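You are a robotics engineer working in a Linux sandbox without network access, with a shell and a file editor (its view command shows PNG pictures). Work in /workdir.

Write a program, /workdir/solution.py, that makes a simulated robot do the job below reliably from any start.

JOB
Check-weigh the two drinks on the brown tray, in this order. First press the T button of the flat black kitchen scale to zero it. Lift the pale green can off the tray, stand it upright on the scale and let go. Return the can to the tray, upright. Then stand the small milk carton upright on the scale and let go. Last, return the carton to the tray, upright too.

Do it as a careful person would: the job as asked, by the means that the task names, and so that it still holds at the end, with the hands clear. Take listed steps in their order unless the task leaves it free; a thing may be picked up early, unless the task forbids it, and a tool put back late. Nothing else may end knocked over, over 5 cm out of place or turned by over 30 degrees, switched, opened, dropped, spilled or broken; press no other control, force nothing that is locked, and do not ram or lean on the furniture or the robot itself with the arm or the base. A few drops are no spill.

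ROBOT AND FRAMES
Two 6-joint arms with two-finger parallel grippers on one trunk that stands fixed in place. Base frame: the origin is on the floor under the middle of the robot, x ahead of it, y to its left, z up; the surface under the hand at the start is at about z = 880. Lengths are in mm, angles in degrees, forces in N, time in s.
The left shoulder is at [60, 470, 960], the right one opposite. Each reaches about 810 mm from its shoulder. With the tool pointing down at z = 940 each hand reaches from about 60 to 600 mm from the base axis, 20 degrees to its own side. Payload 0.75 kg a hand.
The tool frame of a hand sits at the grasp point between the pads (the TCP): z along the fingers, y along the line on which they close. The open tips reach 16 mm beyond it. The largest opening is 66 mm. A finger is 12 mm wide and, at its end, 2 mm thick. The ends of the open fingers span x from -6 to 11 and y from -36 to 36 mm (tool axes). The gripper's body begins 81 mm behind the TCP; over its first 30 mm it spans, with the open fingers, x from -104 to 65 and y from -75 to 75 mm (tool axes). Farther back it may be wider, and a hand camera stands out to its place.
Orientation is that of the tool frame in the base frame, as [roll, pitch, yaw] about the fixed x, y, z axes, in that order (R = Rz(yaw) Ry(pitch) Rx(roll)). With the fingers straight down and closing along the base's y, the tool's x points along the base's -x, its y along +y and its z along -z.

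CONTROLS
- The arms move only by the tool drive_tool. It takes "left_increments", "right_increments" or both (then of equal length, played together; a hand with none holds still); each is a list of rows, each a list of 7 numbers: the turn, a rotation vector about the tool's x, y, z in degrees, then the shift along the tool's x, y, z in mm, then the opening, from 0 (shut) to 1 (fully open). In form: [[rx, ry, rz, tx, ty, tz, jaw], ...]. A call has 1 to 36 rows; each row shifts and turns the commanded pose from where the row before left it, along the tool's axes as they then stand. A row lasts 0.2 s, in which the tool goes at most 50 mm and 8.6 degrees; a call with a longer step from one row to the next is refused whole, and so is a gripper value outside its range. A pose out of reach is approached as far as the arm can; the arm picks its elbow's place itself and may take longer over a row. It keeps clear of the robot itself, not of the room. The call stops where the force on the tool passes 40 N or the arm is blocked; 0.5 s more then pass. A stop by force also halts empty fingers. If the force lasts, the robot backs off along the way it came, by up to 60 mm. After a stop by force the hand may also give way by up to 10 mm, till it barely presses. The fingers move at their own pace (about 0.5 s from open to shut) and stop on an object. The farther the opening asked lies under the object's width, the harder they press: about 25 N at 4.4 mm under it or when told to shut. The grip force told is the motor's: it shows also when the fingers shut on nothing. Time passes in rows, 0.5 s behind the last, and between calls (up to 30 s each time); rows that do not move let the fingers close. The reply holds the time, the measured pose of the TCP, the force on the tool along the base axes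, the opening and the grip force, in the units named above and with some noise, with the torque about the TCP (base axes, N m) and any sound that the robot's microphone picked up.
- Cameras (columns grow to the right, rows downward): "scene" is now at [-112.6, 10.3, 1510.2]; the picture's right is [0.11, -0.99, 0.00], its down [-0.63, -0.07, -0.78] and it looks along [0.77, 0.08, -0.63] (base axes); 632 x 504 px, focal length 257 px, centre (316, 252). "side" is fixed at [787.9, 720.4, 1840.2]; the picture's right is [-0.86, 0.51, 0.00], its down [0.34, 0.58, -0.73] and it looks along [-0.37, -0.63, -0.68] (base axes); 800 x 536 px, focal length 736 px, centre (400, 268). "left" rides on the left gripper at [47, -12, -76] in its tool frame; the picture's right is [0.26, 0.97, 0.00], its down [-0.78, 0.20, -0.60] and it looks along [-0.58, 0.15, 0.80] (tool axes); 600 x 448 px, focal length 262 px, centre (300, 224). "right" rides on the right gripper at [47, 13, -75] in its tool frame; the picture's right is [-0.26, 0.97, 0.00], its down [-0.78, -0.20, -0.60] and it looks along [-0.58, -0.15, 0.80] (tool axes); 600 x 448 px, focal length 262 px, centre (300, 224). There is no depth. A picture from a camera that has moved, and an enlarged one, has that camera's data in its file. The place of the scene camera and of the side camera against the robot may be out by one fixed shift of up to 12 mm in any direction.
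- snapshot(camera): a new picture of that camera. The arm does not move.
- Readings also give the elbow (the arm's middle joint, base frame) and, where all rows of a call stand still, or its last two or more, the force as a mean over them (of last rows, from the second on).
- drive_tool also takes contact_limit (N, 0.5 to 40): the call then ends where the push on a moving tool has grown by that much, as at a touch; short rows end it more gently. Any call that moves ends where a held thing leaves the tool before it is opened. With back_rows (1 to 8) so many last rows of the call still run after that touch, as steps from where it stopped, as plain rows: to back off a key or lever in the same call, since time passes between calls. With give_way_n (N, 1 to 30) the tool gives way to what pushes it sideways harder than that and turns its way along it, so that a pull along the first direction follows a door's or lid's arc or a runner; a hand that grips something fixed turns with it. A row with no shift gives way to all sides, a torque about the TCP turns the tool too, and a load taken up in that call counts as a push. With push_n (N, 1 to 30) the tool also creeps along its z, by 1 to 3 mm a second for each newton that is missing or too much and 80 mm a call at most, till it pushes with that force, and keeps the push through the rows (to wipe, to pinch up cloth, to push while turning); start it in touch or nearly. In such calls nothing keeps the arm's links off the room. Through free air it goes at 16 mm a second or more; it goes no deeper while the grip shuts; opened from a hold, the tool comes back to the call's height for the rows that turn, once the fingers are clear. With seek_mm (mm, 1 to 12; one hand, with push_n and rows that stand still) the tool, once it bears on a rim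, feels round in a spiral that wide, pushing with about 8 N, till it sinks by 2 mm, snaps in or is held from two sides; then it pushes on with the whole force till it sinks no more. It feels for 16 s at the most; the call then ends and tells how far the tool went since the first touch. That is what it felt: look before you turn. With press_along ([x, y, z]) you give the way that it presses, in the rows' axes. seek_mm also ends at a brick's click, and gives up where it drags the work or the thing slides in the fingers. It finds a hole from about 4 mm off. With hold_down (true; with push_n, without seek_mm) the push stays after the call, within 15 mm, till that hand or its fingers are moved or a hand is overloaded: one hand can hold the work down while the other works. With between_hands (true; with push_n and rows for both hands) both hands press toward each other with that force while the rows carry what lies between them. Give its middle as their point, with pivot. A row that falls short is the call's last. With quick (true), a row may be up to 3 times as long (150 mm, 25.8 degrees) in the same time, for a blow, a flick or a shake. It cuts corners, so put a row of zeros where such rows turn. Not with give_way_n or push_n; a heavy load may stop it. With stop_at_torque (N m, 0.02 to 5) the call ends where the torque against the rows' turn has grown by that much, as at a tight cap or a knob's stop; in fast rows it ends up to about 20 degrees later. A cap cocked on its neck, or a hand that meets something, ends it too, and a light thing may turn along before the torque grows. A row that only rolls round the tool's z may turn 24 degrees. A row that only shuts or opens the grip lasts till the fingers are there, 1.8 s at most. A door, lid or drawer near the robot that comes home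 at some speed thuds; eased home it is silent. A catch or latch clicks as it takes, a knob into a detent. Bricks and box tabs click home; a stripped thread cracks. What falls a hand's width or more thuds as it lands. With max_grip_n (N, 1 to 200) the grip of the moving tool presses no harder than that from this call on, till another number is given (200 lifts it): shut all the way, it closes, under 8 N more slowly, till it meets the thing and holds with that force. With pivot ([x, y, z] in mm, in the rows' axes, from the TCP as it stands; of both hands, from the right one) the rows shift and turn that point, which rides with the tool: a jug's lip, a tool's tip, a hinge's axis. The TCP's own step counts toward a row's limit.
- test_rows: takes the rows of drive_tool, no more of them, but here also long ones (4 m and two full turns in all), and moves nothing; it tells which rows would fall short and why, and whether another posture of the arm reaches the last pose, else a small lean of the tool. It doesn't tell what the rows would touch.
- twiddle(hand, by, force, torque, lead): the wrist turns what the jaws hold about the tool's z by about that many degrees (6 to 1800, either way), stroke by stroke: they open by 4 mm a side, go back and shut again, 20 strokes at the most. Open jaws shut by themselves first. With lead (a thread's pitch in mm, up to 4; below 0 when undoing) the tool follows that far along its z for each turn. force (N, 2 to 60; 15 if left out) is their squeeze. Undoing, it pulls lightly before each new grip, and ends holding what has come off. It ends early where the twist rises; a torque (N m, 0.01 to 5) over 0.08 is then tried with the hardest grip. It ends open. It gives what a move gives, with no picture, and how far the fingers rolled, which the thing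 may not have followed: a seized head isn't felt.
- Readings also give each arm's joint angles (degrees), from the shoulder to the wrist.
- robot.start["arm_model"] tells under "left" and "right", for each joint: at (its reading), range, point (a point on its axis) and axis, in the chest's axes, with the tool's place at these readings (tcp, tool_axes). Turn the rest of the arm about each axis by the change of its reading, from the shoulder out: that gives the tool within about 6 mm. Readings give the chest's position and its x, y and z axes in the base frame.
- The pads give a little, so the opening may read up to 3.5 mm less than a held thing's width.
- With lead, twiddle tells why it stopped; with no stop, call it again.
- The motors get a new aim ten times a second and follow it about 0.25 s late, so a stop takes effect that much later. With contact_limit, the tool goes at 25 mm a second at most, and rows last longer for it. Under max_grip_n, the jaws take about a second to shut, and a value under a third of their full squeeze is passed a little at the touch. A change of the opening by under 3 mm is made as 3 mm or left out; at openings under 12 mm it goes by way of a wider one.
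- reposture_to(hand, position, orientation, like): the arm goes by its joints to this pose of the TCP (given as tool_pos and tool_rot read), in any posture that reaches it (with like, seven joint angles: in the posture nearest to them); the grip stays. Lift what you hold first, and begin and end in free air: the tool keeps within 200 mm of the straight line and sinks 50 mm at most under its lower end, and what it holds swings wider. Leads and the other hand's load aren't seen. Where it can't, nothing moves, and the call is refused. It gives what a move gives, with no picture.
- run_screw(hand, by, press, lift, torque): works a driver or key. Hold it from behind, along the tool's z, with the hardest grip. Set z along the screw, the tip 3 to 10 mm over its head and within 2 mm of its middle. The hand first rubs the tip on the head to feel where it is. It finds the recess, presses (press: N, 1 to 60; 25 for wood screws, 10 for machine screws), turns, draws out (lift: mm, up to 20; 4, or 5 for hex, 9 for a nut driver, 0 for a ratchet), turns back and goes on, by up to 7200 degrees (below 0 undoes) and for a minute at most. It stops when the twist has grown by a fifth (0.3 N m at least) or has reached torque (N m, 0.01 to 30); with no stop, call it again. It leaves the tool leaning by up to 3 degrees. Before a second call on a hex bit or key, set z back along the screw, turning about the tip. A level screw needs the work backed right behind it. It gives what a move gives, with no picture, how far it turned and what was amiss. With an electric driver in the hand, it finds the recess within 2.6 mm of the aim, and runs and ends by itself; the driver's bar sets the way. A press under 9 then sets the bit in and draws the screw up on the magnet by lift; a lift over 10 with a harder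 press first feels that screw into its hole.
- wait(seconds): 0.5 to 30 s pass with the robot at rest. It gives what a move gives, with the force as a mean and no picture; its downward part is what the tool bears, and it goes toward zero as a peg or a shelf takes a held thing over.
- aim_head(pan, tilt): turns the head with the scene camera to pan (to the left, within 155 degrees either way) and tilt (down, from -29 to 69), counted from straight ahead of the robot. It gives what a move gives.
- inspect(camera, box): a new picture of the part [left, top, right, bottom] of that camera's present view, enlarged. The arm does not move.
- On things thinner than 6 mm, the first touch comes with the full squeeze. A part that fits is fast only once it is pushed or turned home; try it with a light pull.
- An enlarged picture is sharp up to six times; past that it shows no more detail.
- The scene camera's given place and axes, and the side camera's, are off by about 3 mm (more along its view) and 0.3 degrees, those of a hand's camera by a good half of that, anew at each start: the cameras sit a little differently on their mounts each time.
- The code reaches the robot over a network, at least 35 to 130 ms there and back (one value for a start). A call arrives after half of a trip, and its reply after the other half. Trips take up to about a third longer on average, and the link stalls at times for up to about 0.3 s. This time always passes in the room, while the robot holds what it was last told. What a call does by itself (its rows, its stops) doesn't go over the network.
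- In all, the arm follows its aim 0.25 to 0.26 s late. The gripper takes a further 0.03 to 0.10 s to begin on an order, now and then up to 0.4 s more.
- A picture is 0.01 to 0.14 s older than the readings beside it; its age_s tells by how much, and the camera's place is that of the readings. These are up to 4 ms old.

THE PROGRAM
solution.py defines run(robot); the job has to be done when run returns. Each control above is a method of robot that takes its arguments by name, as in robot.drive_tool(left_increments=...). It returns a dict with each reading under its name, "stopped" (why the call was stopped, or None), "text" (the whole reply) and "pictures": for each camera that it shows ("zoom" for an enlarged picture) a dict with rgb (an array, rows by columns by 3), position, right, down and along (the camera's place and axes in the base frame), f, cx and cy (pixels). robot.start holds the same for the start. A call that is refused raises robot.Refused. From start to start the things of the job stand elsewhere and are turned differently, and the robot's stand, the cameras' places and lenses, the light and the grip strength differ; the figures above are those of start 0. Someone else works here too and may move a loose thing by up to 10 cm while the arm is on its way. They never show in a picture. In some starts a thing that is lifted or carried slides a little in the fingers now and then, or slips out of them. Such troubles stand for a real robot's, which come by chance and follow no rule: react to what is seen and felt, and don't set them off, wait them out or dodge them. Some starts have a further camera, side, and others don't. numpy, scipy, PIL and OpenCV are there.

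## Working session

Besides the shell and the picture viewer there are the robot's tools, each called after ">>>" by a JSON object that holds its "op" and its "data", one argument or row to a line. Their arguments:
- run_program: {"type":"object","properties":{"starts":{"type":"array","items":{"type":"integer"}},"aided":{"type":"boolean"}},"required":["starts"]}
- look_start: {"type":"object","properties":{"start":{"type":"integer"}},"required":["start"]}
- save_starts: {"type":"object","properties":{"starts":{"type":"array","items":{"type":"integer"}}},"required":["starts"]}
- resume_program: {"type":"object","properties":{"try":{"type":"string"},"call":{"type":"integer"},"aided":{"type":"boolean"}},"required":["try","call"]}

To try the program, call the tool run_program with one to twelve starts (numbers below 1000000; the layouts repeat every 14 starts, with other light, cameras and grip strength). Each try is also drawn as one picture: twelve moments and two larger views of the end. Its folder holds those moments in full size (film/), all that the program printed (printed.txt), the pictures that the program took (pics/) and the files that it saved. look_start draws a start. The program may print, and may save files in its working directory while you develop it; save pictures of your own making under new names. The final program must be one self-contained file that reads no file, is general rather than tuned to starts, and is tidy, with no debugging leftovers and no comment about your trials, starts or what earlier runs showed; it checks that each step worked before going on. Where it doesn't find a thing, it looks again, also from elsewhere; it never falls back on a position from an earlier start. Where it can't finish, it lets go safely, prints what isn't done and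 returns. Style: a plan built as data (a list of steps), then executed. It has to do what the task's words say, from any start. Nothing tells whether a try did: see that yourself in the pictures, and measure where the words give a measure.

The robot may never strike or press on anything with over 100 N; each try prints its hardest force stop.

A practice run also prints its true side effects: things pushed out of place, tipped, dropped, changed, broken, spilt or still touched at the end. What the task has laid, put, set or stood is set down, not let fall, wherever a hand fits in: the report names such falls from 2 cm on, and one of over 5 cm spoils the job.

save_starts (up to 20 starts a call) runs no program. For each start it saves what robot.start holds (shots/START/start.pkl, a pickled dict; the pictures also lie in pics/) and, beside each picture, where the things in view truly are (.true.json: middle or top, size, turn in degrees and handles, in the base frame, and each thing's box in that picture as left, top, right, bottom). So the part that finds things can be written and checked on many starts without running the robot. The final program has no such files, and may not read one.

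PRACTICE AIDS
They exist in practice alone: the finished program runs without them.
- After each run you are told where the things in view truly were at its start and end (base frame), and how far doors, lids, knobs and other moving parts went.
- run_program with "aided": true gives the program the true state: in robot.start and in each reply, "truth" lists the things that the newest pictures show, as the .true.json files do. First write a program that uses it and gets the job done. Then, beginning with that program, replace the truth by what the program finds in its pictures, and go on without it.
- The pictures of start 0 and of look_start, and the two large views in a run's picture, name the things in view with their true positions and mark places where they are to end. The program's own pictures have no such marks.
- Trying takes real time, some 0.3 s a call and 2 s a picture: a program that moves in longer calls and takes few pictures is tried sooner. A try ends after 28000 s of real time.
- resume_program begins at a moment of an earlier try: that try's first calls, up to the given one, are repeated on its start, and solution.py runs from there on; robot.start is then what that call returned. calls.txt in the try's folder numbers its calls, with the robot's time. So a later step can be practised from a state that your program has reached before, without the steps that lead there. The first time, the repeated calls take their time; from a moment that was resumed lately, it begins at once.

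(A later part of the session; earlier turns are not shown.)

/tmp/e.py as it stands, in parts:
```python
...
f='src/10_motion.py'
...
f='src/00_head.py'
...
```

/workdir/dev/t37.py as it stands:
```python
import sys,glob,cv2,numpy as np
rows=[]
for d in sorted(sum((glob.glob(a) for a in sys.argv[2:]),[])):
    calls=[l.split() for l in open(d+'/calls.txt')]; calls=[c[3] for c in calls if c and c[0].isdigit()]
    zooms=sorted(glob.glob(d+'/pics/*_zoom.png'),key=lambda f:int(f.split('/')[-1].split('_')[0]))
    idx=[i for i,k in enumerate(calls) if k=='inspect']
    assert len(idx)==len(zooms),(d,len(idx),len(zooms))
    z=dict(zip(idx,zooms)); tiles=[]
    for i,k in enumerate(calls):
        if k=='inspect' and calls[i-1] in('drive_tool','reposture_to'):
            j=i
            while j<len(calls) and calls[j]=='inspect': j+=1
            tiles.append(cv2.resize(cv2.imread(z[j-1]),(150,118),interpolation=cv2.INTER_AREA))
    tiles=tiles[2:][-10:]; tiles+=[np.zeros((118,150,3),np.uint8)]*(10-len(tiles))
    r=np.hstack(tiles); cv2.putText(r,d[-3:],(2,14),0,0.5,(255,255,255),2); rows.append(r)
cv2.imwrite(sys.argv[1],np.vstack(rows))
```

>>> {"op": "run_program", "data": {
  "starts": [336,337,338,339,340,341,342,343,344,345,346,348]
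}}

```text
start 336: the program ran to its end; ended at 461 s after 341 calls; force stops 0; side effects: none; picture: runs/049_start336/film.png
truly, at the start (base frame, mm): kitchen scale tare button middle [358.0, -286.0, 899.0], slid to -0.0 (shut 0.0, open 2.0); empty soda can middle [480.0, 70.0, 945.0], turned -90.0 degrees; kitchen scale middle [375.0, -185.0, 889.0], turned -42.0 degrees; mess tray middle [480.0, 120.0, 890.0], turned 0.0 degrees; chocolate milk carton middle [480.0, 200.0, 933.0], turned -90.0 degrees
truly, at the end (base frame, mm): kitchen scale tare button middle [358.0, -286.0, 899.0], slid to -0.0 (shut 0.0, open 2.0); empty soda can middle [468.0, 55.0, 945.0], turned -60.0 degrees; kitchen scale middle [375.0, -185.0, 889.0], turned -42.0 degrees; mess tray middle [480.0, 120.0, 890.0], turned 0.0 degrees; chocolate milk carton middle [450.0, 184.0, 933.0], turned -87.0 degrees; orange middle [366.0, -660.0, 921.0], turned -101.0 degrees; salad spinner crank middle [284.0, 750.0, 947.0], turned to 0.0 degrees (shut 0.0, open 360.0); orange middle [440.0, -678.0, 919.0], turned -52.0 degrees; orange middle [354.0, -735.0, 918.0], turned -39.0 degrees
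truly, parts that move: kitchen scale tare button slides from 0 (shut) to 2 (open) mm: -0 at the start, -0 to 2 on the way, -0 at the end; salad spinner crank turns from 0 (shut) to 360 (open) degrees: 0 at the start, 0 to 0 on the way, 0 at the end; third island back left drawer slides from 0 (shut) to 260 (open) mm: 0 at the start, 0 to 0 on the way, 0 at the end
Done: find the tray, the scale and the drinks.
Done: take bearings with the left hand.
Done: take bearings with the right hand.
Done: press the T button.
Trying again: the right hand does not see the can where it was.
Done: stand the can on the scale and let go.
Done: return the can to the tray.
Done: stand the carton on the scale and let go.
Done: return the carton to the tray.
Done: check that both drinks stand on the tray and the scale is zeroed.

start 337: the program ran to its end; ended at 460 s after 350 calls; force stops 0; side effects: none; picture: runs/049_start337/film.png
truly, at the start (base frame, mm): kitchen scale tare button middle [436.0, -251.0, 899.0], slid to -0.0 (shut 0.0, open 2.0); empty soda can middle [480.0, 120.0, 945.0], turned -90.0 degrees; kitchen scale middle [374.0, -170.0, 889.0], turned 5.0 degrees; mess tray middle [480.0, 170.0, 890.0], turned 0.0 degrees; chocolate milk carton middle [480.0, 250.0, 933.0], turned -90.0 degrees; orange middle [354.0, -685.0, 918.0], turned -39.0 degrees; orange middle [356.0, -782.0, 920.0], turned -171.0 degrees; orange middle [366.0, -610.0, 921.0], turned -101.0 degrees; orange middle [451.0, -708.0, 919.0], turned 135.0 degrees; orange crate middle [440.0, -770.0, 935.0], turned -94.0 degrees; orange middle [440.0, -628.0, 919.0], turned -52.0 degrees; orange middle [453.0, -780.0, 920.0], turned 53.0 degrees; orange middle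 [335.0, -854.0, 919.0], turned 124.0 degrees; orange middle [440.0, -865.0, 920.0], turned -141.0 degrees; orange middle [542.0, -617.0, 921.0], turned 125.0 degrees; orange middle [340.0, -941.0, 921.0], turned -107.0 degrees
truly, at the end (base frame, mm): kitchen scale tare button middle [436.0, -251.0, 899.0], slid to -0.0 (shut 0.0, open 2.0); empty soda can middle [482.0, 120.0, 945.0], turned -89.0 degrees; kitchen scale middle [374.0, -170.0, 889.0], turned 5.0 degrees; mess tray middle [480.0, 170.0, 890.0], turned 0.0 degrees; chocolate milk carton middle [452.0, 236.0, 933.0], turned -96.0 degrees; orange middle [366.0, -610.0, 921.0], turned -101.0 degrees; orange middle [440.0, -628.0, 919.0], turned -52.0 degrees; orange middle [354.0, -685.0, 918.0], turned -39.0 degrees
truly, parts that move: kitchen scale tare button slides from 0 (shut) to 2 (open) mm: -0 at the start, -0 to 2 on the way, -0 at the end; third island back left drawer slides from 0 (shut) to 260 (open) mm: 0 at the start, 0 to 0 on the way, 0 at the end; bread bin lid turns from 0 (shut) to 78 (open) degrees: -0 at the start, -0 to -0 on the way, -0 at the end
Done: find the tray, the scale and the drinks.
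Done: take bearings with the left hand.
Done: take bearings with the right hand.
Done: press the T button.
Done: stand the can on the scale and let go.
Done: return the can to the tray.
Done: stand the carton on the scale and let go.
Done: return the carton to the tray.
Done: check that both drinks stand on the tray and the scale is zeroed.

start 338: the program ran to its end; ended at 549 s after 399 calls; force stops 0; side effects: none; picture: runs/049_start338/film.png
truly, at the start (base frame, mm): kitchen scale tare button middle [543.0, -273.0, 899.0], slid to -0.0 (shut 0.0, open 2.0); empty soda can middle [480.0, 120.0, 945.0], turned -90.0 degrees; kitchen scale middle [477.0, -195.0, 889.0], turned 8.0 degrees; mess tray middle [480.0, 170.0, 890.0], turned 0.0 degrees; chocolate milk carton middle [480.0, 250.0, 933.0], turned -90.0 degrees; orange middle [354.0, -685.0, 918.0], turned -39.0 degrees; orange middle [356.0, -782.0, 920.0], turned -171.0 degrees; orange middle [366.0, -610.0, 921.0], turned -101.0 degrees; orange middle [451.0, -708.0, 919.0], turned 135.0 degrees; orange crate middle [440.0, -770.0, 935.0], turned -94.0 degrees; orange middle [335.0, -854.0, 919.0], turned 124.0 degrees; orange middle [453.0, -780.0, 920.0], turned 53.0 degrees; orange middle [440.0, -628.0, 919.0], turned -52.0 degrees; orange middle [440.0, -865.0, 920.0], turned -141.0 degrees; orange middle [340.0, -941.0, 921.0], turned -107.0 degrees; orange middle [542.0, -617.0, 921.0], turned 125.0 degrees
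truly, at the end (base frame, mm): kitchen scale tare button middle [543.0, -273.0, 899.0], slid to -0.0 (shut 0.0, open 2.0); empty soda can middle [423.0, 105.0, 945.0], turned -137.0 degrees; kitchen scale middle [477.0, -195.0, 889.0], turned 8.0 degrees; mess tray middle [480.0, 170.0, 890.0], turned 0.0 degrees; chocolate milk carton middle [392.0, 236.0, 933.0], turned -86.0 degrees; orange middle [366.0, -610.0, 921.0], turned -101.0 degrees; orange middle [354.0, -685.0, 918.0], turned -39.0 degrees; orange middle [440.0, -628.0, 919.0], turned -52.0 degrees
truly, parts that move: kitchen scale tare button slides from 0 (shut) to 2 (open) mm: -0 at the start, -0 to 2 on the way, -0 at the end; bread bin lid turns from 0 (shut) to 78 (open) degrees: -0 at the start, -0 to -0 on the way, -0 at the end; third island back left drawer slides from 0 (shut) to 260 (open) mm: 0 at the start, 0 to 0 on the way, 0 at the end
Done: find the tray, the scale and the drinks.
Done: take bearings with the left hand.
Done: take bearings with the right hand.
Done: press the T button.
Done: stand the can on the scale and let go.
Done: return the can to the tray.
Done: stand the carton on the scale and let go.
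Done: return the carton to the tray.
Done: check that both drinks stand on the tray and the scale is zeroed.

start 339: the program ran to its end; ended at 457 s after 320 calls; force stops 0; side effects: none; picture: runs/049_start339/film.png
truly, at the start (base frame, mm): kitchen scale tare button middle [463.0, -124.0, 899.0], slid to -0.0 (shut 0.0, open 2.0); empty soda can middle [480.0, 20.0, 945.0], turned -90.0 degrees; kitchen scale middle [384.0, -189.0, 889.0], turned 97.0 degrees; mess tray middle [480.0, 70.0, 890.0], turned 0.0 degrees; chocolate milk carton middle [480.0, 150.0, 933.0], turned -90.0 degrees
truly, at the end (base frame, mm): kitchen scale tare button middle [463.0, -124.0, 899.0], slid to -0.0 (shut 0.0, open 2.0); empty soda can middle [483.0, 20.0, 945.0], turned -88.0 degrees; kitchen scale middle [384.0, -189.0, 889.0], turned 97.0 degrees; mess tray middle [480.0, 70.0, 890.0], turned 0.0 degrees; chocolate milk carton middle [466.0, 135.0, 933.0], turned -91.0 degrees; salad spinner crank middle [284.0, 700.0, 947.0], turned to 0.0 degrees (shut 0.0, open 360.0); orange middle [366.0, -709.0, 921.0], turned -101.0 degrees
truly, parts that move: kitchen scale tare button slides from 0 (shut) to 2 (open) mm: -0 at the start, -0 to 2 on the way, -0 at the end; salad spinner crank turns from 0 (shut) to 360 (open) degrees: 0 at the start, 0 to 0 on the way, 0 at the end
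Done: find the tray, the scale and the drinks.
Done: take bearings with the left hand.
Done: take bearings with the right hand.
Done: press the T button.
Done: stand the can on the scale and let go.
Done: return the can to the tray.
Done: stand the carton on the scale and let go.
Done: return the carton to the tray.
Done: check that both drinks stand on the tray and the scale is zeroed.

start 340: the program ran to its end; ended at 467 s after 352 calls; force stops 0; side effects: none; picture: runs/049_start340/film.png
truly, at the start (base frame, mm): kitchen scale tare button middle [345.0, -69.0, 899.0], slid to -0.0 (shut 0.0, open 2.0); empty soda can middle [480.0, 120.0, 945.0], turned -90.0 degrees; kitchen scale middle [392.0, -160.0, 889.0], turned 175.0 degrees; mess tray middle [480.0, 170.0, 890.0], turned 0.0 degrees; chocolate milk carton middle [480.0, 250.0, 933.0], turned -90.0 degrees
truly, at the end (base frame, mm): kitchen scale tare button middle [345.0, -69.0, 899.0], slid to -0.0 (shut 0.0, open 2.0); empty soda can middle [484.0, 105.0, 945.0], turned -90.0 degrees; kitchen scale middle [392.0, -160.0, 889.0], turned 175.0 degrees; mess tray middle [480.0, 170.0, 890.0], turned 0.0 degrees; chocolate milk carton middle [481.0, 240.0, 933.0], turned -93.0 degrees; orange middle [366.0, -609.0, 921.0], turned -101.0 degrees; orange middle [440.0, -628.0, 919.0], turned -52.0 degrees; orange middle [354.0, -685.0, 918.0], turned -39.0 degrees
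truly, parts that move: kitchen scale tare button slides from 0 (shut) to 2 (open) mm: -0 at the start, -0 to 2 on the way, -0 at the end; third island back left drawer slides from 0 (shut) to 260 (open) mm: 0 at the start, 0 to 0 on the way, 0 at the end
Done: find the tray, the scale and the drinks.
Done: take bearings with the left hand.
Done: take bearings with the right hand.
Done: press the T button.
Done: stand the can on the scale and let go.
Done: return the can to the tray.
Done: stand the carton on the scale and let go.
Done: return the carton to the tray.
Done: check that both drinks stand on the tray and the scale is zeroed.

start 341: the program ran to its end; ended at 442 s after 325 calls; force stops 0; side effects: none; picture: runs/049_start341/film.png
truly, at the start (base frame, mm): kitchen scale tare button middle [357.0, -57.0, 899.0], slid to -0.0 (shut 0.0, open 2.0); empty soda can middle [480.0, 70.0, 945.0], turned -90.0 degrees; kitchen scale middle [413.0, -142.0, 889.0], turned -179.0 degrees; mess tray middle [480.0, 120.0, 890.0], turned 0.0 degrees; chocolate milk carton middle [480.0, 200.0, 933.0], turned -90.0 degrees
truly, at the end (base frame, mm): kitchen scale tare button middle [357.0, -57.0, 899.0], slid to -0.0 (shut 0.0, open 2.0); empty soda can middle [467.0, 60.0, 945.0], turned -104.0 degrees; kitchen scale middle [413.0, -142.0, 889.0], turned -179.0 degrees; mess tray middle [480.0, 120.0, 890.0], turned 0.0 degrees; chocolate milk carton middle [451.0, 183.0, 933.0], turned -87.0 degrees; orange middle [366.0, -660.0, 921.0], turned -101.0 degrees; orange middle [440.0, -678.0, 919.0], turned -52.0 degrees; orange middle [354.0, -735.0, 918.0], turned -39.0 degrees
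truly, parts that move: kitchen scale tare button slides from 0 (shut) to 2 (open) mm: -0 at the start, -0 to 2 on the way, -0 at the end; salad spinner crank turns from 0 (shut) to 360 (open) degrees: 0 at the start, 0 to 0 on the way, 0 at the end
Done: find the tray, the scale and the drinks.
Done: take bearings with the left hand.
Done: take bearings with the right hand.
Done: press the T button.
Done: stand the can on the scale and let go.
Done: return the can to the tray.
Done: stand the carton on the scale and let go.
Done: return the carton to the tray.
Done: check that both drinks stand on the tray and the scale is zeroed.

start 342: the program ran to its end; ended at 566 s after 398 calls; force stops 0; side effects: none; picture: runs/049_start342/film.png
truly, at the start (base frame, mm): kitchen scale tare button middle [386.0, -205.0, 899.0], slid to -0.0 (shut 0.0, open 2.0); empty soda can middle [530.0, 120.0, 945.0], turned -90.0 degrees; kitchen scale middle [483.0, -172.0, 889.0], turned -104.0 degrees; mess tray middle [530.0, 170.0, 890.0], turned 0.0 degrees; chocolate milk carton middle [530.0, 250.0, 933.0], turned -90.0 degrees
truly, at the end (base frame, mm): kitchen scale tare button middle [387.0, -205.0, 899.0], slid to -0.0 (shut 0.0, open 2.0); empty soda can middle [417.0, 105.0, 945.0], turned -150.0 degrees; kitchen scale middle [483.0, -172.0, 889.0], turned -104.0 degrees; mess tray middle [530.0, 170.0, 890.0], turned 0.0 degrees; chocolate milk carton middle [644.0, 100.0, 933.0], turned -20.0 degrees; orange middle [416.0, -610.0, 921.0], turned -101.0 degrees; orange middle [404.0, -685.0, 918.0], turned -39.0 degrees; orange middle [490.0, -628.0, 919.0], turned -52.0 degrees
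truly, parts that move: kitchen scale tare button slides from 0 (shut) to 2 (open) mm: -0 at the start, -0 to 2 on the way, -0 at the end; third island back left drawer slides from 0 (shut) to 260 (open) mm: 0 at the start, 0 to 0 on the way, 0 at the end; bread bin lid turns from 0 (shut) to 78 (open) degrees: -0 at the start, -0 to -0 on the way, -0 at the end; scale platter slides from -1 (shut) to 16 (open) mm: -0 at the start, -0 to -0 on the way, -0 at the end
Done: find the tray, the scale and the drinks.
Done: take bearings with the left hand.
Done: take bearings with the right hand.
Done: press the T button.
Done: stand the can on the scale and let go.
Done: return the can to the tray.
Done: stand the carton on the scale and let go.
Done: return the carton to the tray.
Done: check that both drinks stand on the tray and the scale is zeroed.

start 343: the program ran to its end; ended at 501 s after 357 calls; force stops 0; side effects: none; picture: runs/049_start343/film.png
truly, at the start (base frame, mm): kitchen scale tare button middle [445.0, -100.0, 899.0], slid to -0.0 (shut 0.0, open 2.0); empty soda can middle [480.0, 20.0, 945.0], turned -90.0 degrees; kitchen scale middle [478.0, -197.0, 889.0], turned 166.0 degrees; mess tray middle [480.0, 70.0, 890.0], turned 0.0 degrees; chocolate milk carton middle [480.0, 150.0, 933.0], turned -90.0 degrees
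truly, at the end (base frame, mm): kitchen scale tare button middle [445.0, -100.0, 899.0], slid to -0.0 (shut 0.0, open 2.0); empty soda can middle [481.0, 20.0, 945.0], turned -90.0 degrees; kitchen scale middle [478.0, -197.0, 889.0], turned 166.0 degrees; mess tray middle [480.0, 70.0, 890.0], turned 0.0 degrees; chocolate milk carton middle [393.0, 119.0, 933.0], turned -144.0 degrees; salad spinner crank middle [284.0, 700.0, 947.0], turned to 0.0 degrees (shut 0.0, open 360.0); orange middle [366.0, -709.0, 921.0], turned -101.0 degrees
truly, parts that move: kitchen scale tare button slides from 0 (shut) to 2 (open) mm: -0 at the start, -0 to 2 on the way, -0 at the end; salad spinner crank turns from 0 (shut) to 360 (open) degrees: 0 at the start, 0 to 0 on the way, 0 at the end; bread bin lid turns from 0 (shut) to 78 (open) degrees: -0 at the start, -0 to -0 on the way, -0 at the end
Done: find the tray, the scale and the drinks.
Done: take bearings with the left hand.
Done: take bearings with the right hand.
Done: press the T button.
Done: stand the can on the scale and let go.
Done: return the can to the tray.
Done: stand the carton on the scale and let go.
Done: return the carton to the tray.
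Done: check that both drinks stand on the tray and the scale is zeroed.

start 344: the program ran to its end; ended at 421 s after 308 calls; force stops 0; side effects: none; picture: runs/049_start344/film.png
truly, at the start (base frame, mm): kitchen scale tare button middle [338.0, -125.0, 899.0], slid to -0.0 (shut 0.0, open 2.0); empty soda can middle [480.0, 120.0, 945.0], turned -90.0 degrees; kitchen scale middle [440.0, -114.0, 889.0], turned -117.0 degrees; mess tray middle [480.0, 170.0, 890.0], turned 0.0 degrees; chocolate milk carton middle [480.0, 250.0, 933.0], turned -90.0 degrees
truly, at the end (base frame, mm): kitchen scale tare button middle [338.0, -125.0, 899.0], slid to -0.0 (shut 0.0, open 2.0); empty soda can middle [484.0, 104.0, 945.0], turned -90.0 degrees; kitchen scale middle [440.0, -114.0, 889.0], turned -117.0 degrees; mess tray middle [480.0, 170.0, 890.0], turned 0.0 degrees; chocolate milk carton middle [451.0, 237.0, 933.0], turned -81.0 degrees; orange middle [366.0, -610.0, 921.0], turned -101.0 degrees; orange middle [354.0, -685.0, 918.0], turned -39.0 degrees; orange middle [440.0, -628.0, 919.0], turned -52.0 degrees
truly, parts that move: kitchen scale tare button slides from 0 (shut) to 2 (open) mm: -0 at the start, -0 to 2 on the way, -0 at the end; bread bin lid turns from 0 (shut) to 78 (open) degrees: -0 at the start, -0 to -0 on the way, -0 at the end
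Done: find the tray, the scale and the drinks.
Done: take bearings with the left hand.
Done: take bearings with the right hand.
Done: press the T button.
Done: stand the can on the scale and let go.
Done: return the can to the tray.
Done: stand the carton on the scale and let go.
Done: return the carton to the tray.
Done: check that both drinks stand on the tray and the scale is zeroed.

start 345: the program ran to its end; ended at 439 s after 337 calls; force stops 0; side effects: none; picture: runs/049_start345/film.png
truly, at the start (base frame, mm): kitchen scale tare button middle [410.0, -364.0, 899.0], slid to -0.0 (shut 0.0, open 2.0); empty soda can middle [480.0, 20.0, 945.0], turned -90.0 degrees; kitchen scale middle [387.0, -265.0, 889.0], turned -20.0 degrees; mess tray middle [480.0, 70.0, 890.0], turned 0.0 degrees; chocolate milk carton middle [480.0, 150.0, 933.0], turned -90.0 degrees
truly, at the end (base frame, mm): kitchen scale tare button middle [387.0, -317.0, 899.0], slid to -0.0 (shut 0.0, open 2.0); empty soda can middle [483.0, 25.0, 945.0], turned -88.0 degrees; kitchen scale middle [367.0, -217.0, 889.0], turned -21.0 degrees; mess tray middle [480.0, 70.0, 890.0], turned 0.0 degrees; chocolate milk carton middle [467.0, 137.0, 933.0], turned -91.0 degrees; salad spinner crank middle [284.0, 700.0, 947.0], turned to 0.0 degrees (shut 0.0, open 360.0); orange middle [366.0, -709.0, 921.0], turned -101.0 degrees
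truly, parts that move: kitchen scale tare button slides from 0 (shut) to 2 (open) mm: -0 at the start, -0 to 2 on the way, -0 at the end; salad spinner lid turns from 0 (shut) to 105 (open) degrees: -0 at the start, -0 to -0 on the way, -0 at the end; salad spinner crank turns from 0 (shut) to 360 (open) degrees: 0 at the start, 0 to 0 on the way, 0 at the end; third island back left drawer slides from 0 (shut) to 260 (open) mm: 0 at the start, 0 to 0 on the way, 0 at the end; bread bin lid turns from 0 (shut) to 78 (open) degrees: -0 at the start, -0 to -0 on the way, -0 at the end
Done: find the tray, the scale and the drinks.
Done: take bearings with the left hand.
Done: take bearings with the right hand.
Trying again: the right hand does not see the scale where it was.
Done: press the T button.
Done: stand the can on the scale and let go.
Done: return the can to the tray.
Done: stand the carton on the scale and let go.
Done: return the carton to the tray.
Done: check that both drinks stand on the tray and the scale is zeroed.

start 346: the program ran to its end; ended at 462 s after 345 calls; force stops 0; side effects: none; picture: runs/049_start346/film.png
truly, at the start (base frame, mm): kitchen scale tare button middle [429.0, -57.0, 899.0], slid to -0.0 (shut 0.0, open 2.0); empty soda can middle [480.0, 120.0, 945.0], turned -90.0 degrees; kitchen scale middle [352.0, -124.0, 889.0], turned 98.0 degrees; mess tray middle [480.0, 170.0, 890.0], turned 0.0 degrees; chocolate milk carton middle [480.0, 250.0, 933.0], turned -90.0 degrees
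truly, at the end (base frame, mm): kitchen scale tare button middle [429.0, -57.0, 899.0], slid to -0.0 (shut 0.0, open 2.0); empty soda can middle [467.0, 118.0, 945.0], turned -77.0 degrees; kitchen scale middle [352.0, -124.0, 889.0], turned 98.0 degrees; mess tray middle [480.0, 170.0, 890.0], turned 0.0 degrees; chocolate milk carton middle [453.0, 232.0, 933.0], turned -95.0 degrees; orange middle [366.0, -609.0, 921.0], turned -101.0 degrees; orange middle [354.0, -685.0, 918.0], turned -39.0 degrees; orange middle [440.0, -628.0, 919.0], turned -52.0 degrees
truly, parts that move: kitchen scale tare button slides from 0 (shut) to 2 (open) mm: -0 at the start, -0 to 2 on the way, -0 at the end
Done: find the tray, the scale and the drinks.
Done: take bearings with the left hand.
Done: take bearings with the right hand.
Done: press the T button.
Trying again: the left hand does not see the can where it was.
Done: stand the can on the scale and let go.
Done: return the can to the tray.
Done: stand the carton on the scale and let go.
Done: return the carton to the tray.
Done: check that both drinks stand on the tray and the scale is zeroed.

start 348: the program ran to its end; ended at 663 s after 467 calls; force stops 0; side effects: none; picture: runs/049_start348/film.png
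truly, at the start (base frame, mm): kitchen scale tare button middle [557.0, -240.0, 899.0], slid to -0.0 (shut 0.0, open 2.0); empty soda can middle [530.0, 120.0, 945.0], turned -90.0 degrees; kitchen scale middle [472.0, -184.0, 889.0], turned 24.0 degrees; mess tray middle [530.0, 170.0, 890.0], turned 0.0 degrees; chocolate milk carton middle [530.0, 250.0, 933.0], turned -90.0 degrees; orange middle [404.0, -685.0, 918.0], turned -39.0 degrees; orange middle [406.0, -782.0, 920.0], turned -171.0 degrees; orange middle [416.0, -609.0, 921.0], turned -101.0 degrees; orange middle [386.0, -854.0, 919.0], turned 124.0 degrees; orange middle [501.0, -708.0, 919.0], turned 135.0 degrees; orange crate middle [490.0, -770.0, 935.0], turned -94.0 degrees; orange middle [490.0, -628.0, 919.0], turned -52.0 degrees; orange middle [503.0, -780.0, 920.0], turned 53.0 degrees; orange middle [490.0, -865.0, 920.0], turned -141.0 degrees; orange middle [390.0, -940.0, 921.0], turned -107.0 degrees; orange middle [593.0, -617.0, 921.0], turned 125.0 degrees
truly, at the end (base frame, mm): kitchen scale tare button middle [557.0, -240.0, 899.0], slid to -0.0 (shut 0.0, open 2.0); empty soda can middle [421.0, 106.0, 945.0], turned -139.0 degrees; kitchen scale middle [472.0, -184.0, 889.0], turned 24.0 degrees; mess tray middle [530.0, 170.0, 890.0], turned 0.0 degrees; chocolate milk carton middle [642.0, 124.0, 933.0], turned -120.0 degrees; orange middle [416.0, -609.0, 921.0], turned -101.0 degrees; orange middle [404.0, -685.0, 918.0], turned -39.0 degrees; orange middle [490.0, -628.0, 919.0], turned -52.0 degrees
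truly, parts that move: kitchen scale tare button slides from 0 (shut) to 2 (open) mm: -0 at the start, -0 to 2 on the way, -0 at the end; third island back left drawer slides from 0 (shut) to 260 (open) mm: 0 at the start, 0 to 0 on the way, 0 at the end; bread bin lid turns from 0 (shut) to 78 (open) degrees: -0 at the start, -0 to -0 on the way, -0 at the end; scale platter slides from -1 (shut) to 16 (open) mm: -0 at the start, -0 to -0 on the way, -0 at the end
Done: find the tray, the scale and the drinks.
Done: take bearings with the left hand.
Done: take bearings with the right hand.
Done: press the T button.
Done: stand the can on the scale and let go.
Done: return the can to the tray.
Done: stand the carton on the scale and let go.
Done: return the carton to the tray.
Done: check that both drinks stand on the tray and the scale is zeroed.
```

```bash
cd /workdir && python3 dev/t37.py v/a.png 'runs/048_*' && python3 dev/t37.py v/b.png 'runs/049_*'
```

```text
(no output)
```

View /workdir/v/a.png

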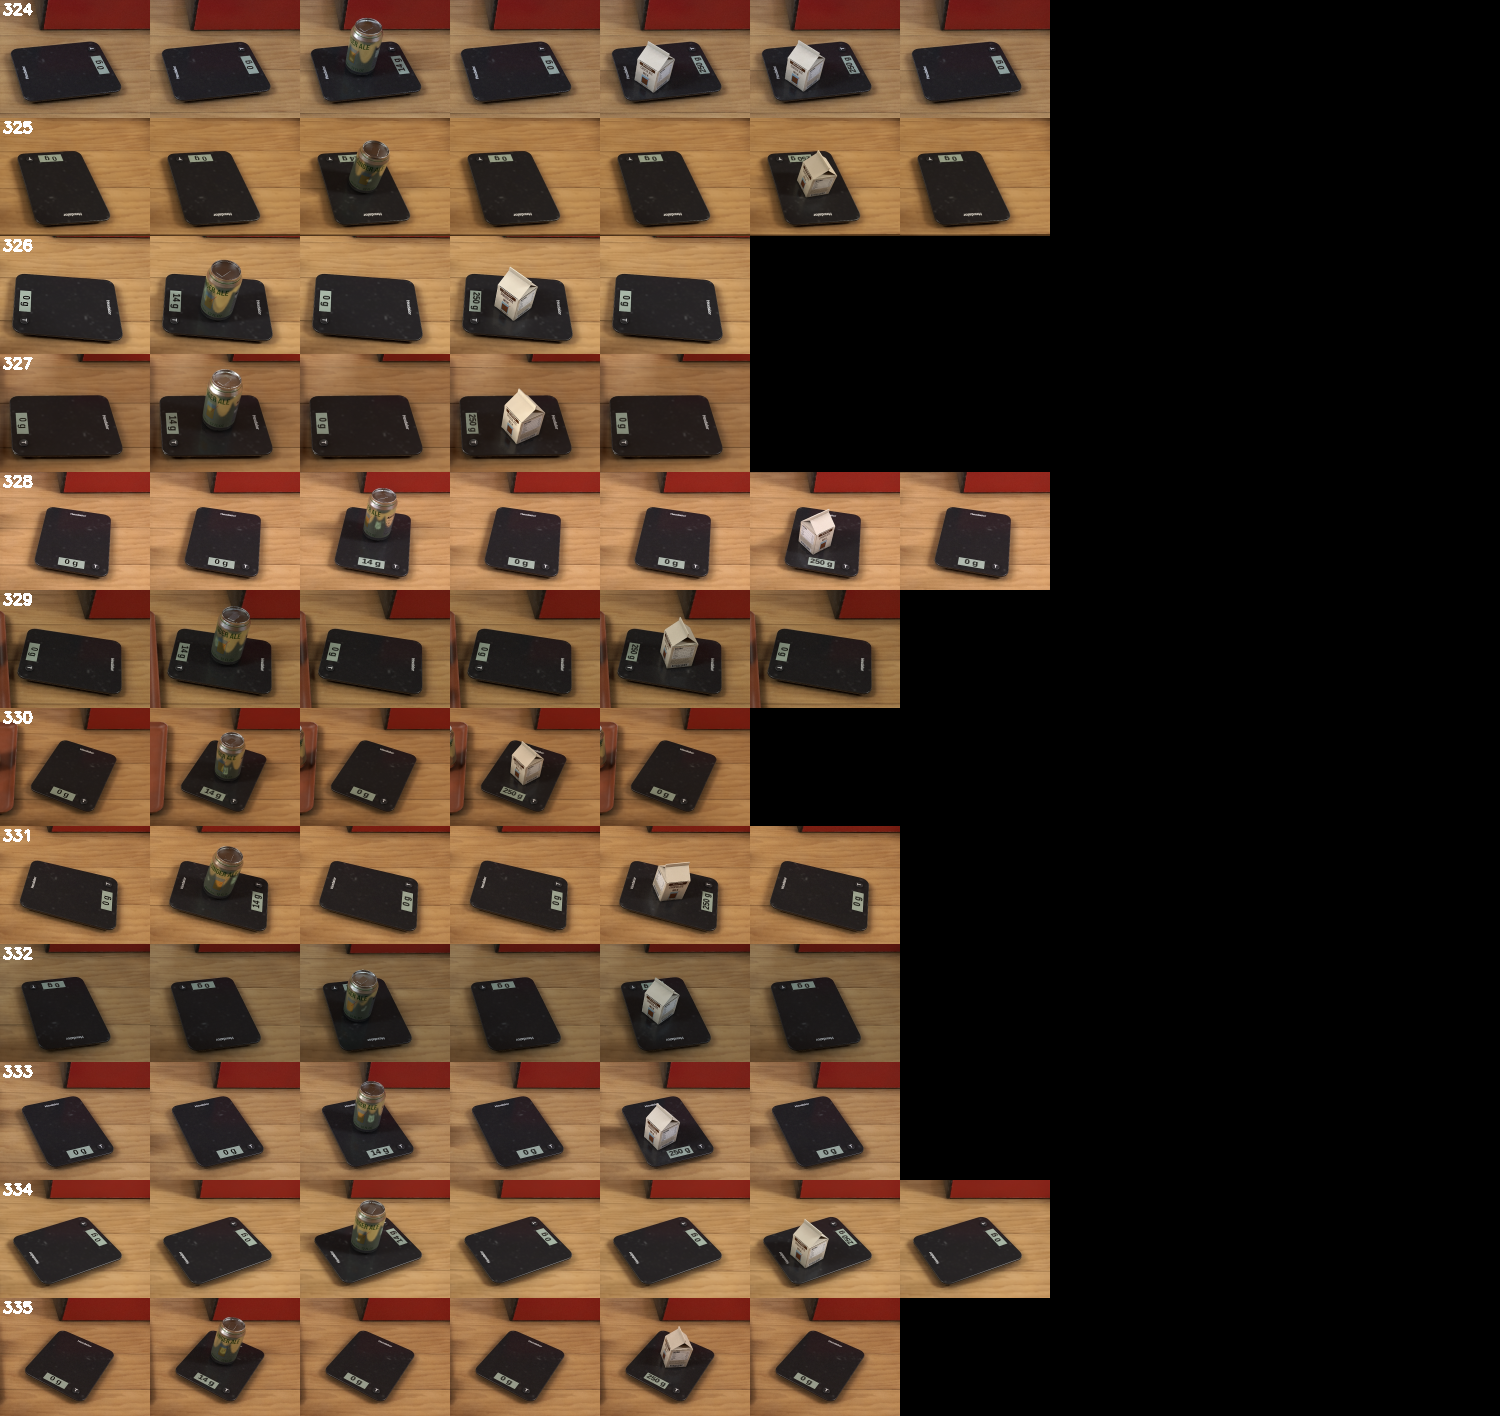

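View /workdir/v/b.png

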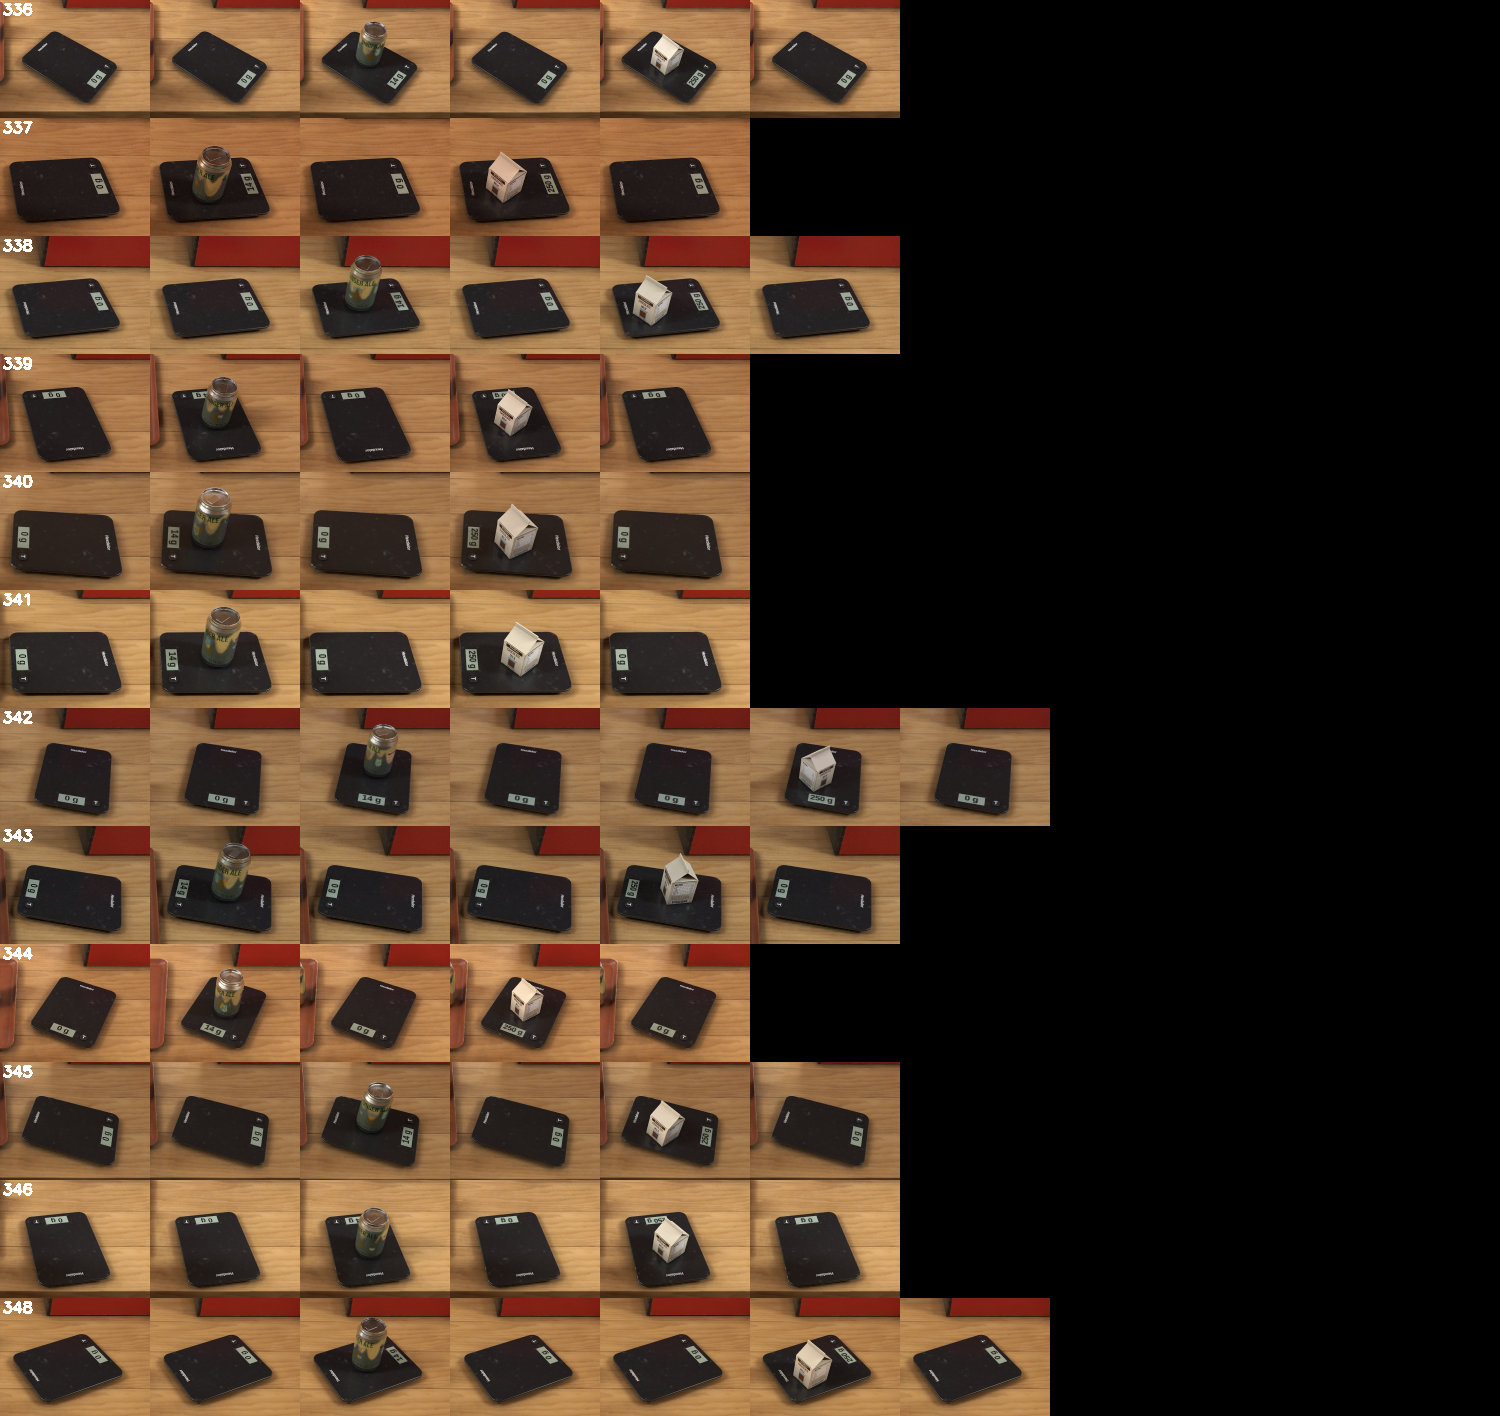

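```bash
cd /workdir && cmp solution.py runs/049_start348/solution.py && cmp solution.py runs/048_start324/solution.py && echo same && python3 - <<'EOF'
import glob,cv2,numpy as np
rows=[]
for d in ('runs/048_start333','runs/049_start336','runs/049_start346'):
    calls=[l.split() for l in open(d+'/calls.txt')]; calls=[c[3] for c in calls if c and c[0].isdigit()]
    zooms=sorted(glob.glob(d+'/pics/*_zoom.png'),key=lambda f:int(f.split('/')[-1].split('_')[0]))
    z=dict(zip([i for i,k in enumerate(calls) if k=='inspect'],zooms))
    t=[cv2.resize(cv2.imread(z[i]),(300,240),interpolation=cv2.INTER_AREA) for i,k in enumerate(calls) if k=='inspect' and calls[i-1] in('drive_tool','reposture_to')]
    r=np.hstack([t[2],t[3],t[-1]]); cv2.putText(r,d[-3:],(2,18),0,0.6,(255,255,255),2); rows.append(r)
cv2.imwrite('v/a.png',np.vstack(rows))
EOF
```

```text
same
```

View /workdir/v/a.png

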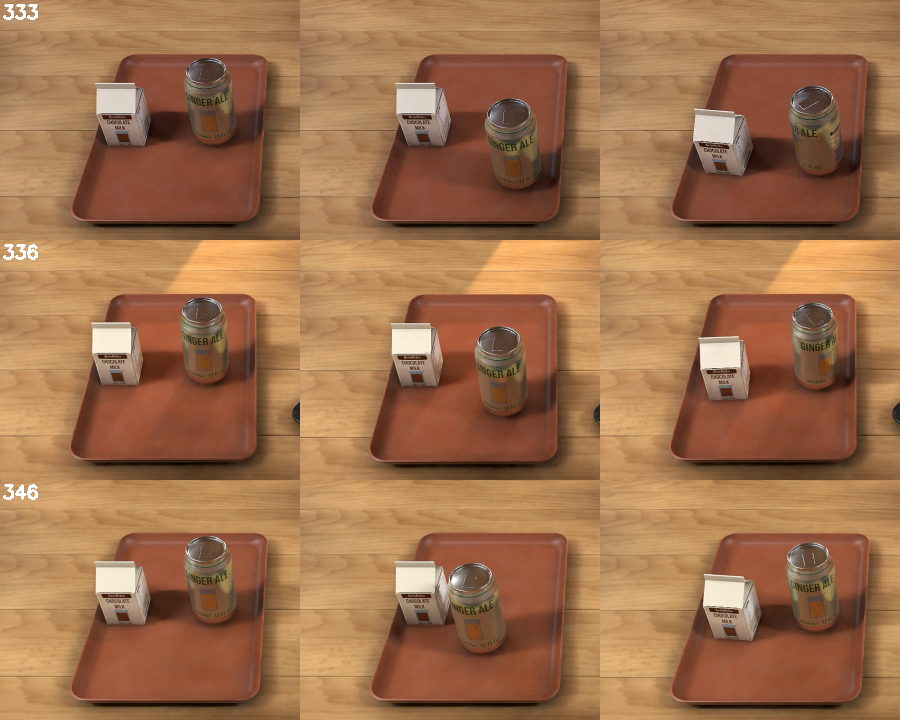

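```bash
cd /workdir && ls -l solution.py && python3 -m py_compile solution.py && echo compiles && wc -l solution.py && grep -nE "open\(|truth|pickle|np\.load|imread|imwrite" solution.py; echo "grep done"
```

```text
-rw-r--r-- 1 agent agent 80176 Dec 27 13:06 solution.py
compiles
1693 solution.py
grep done
```

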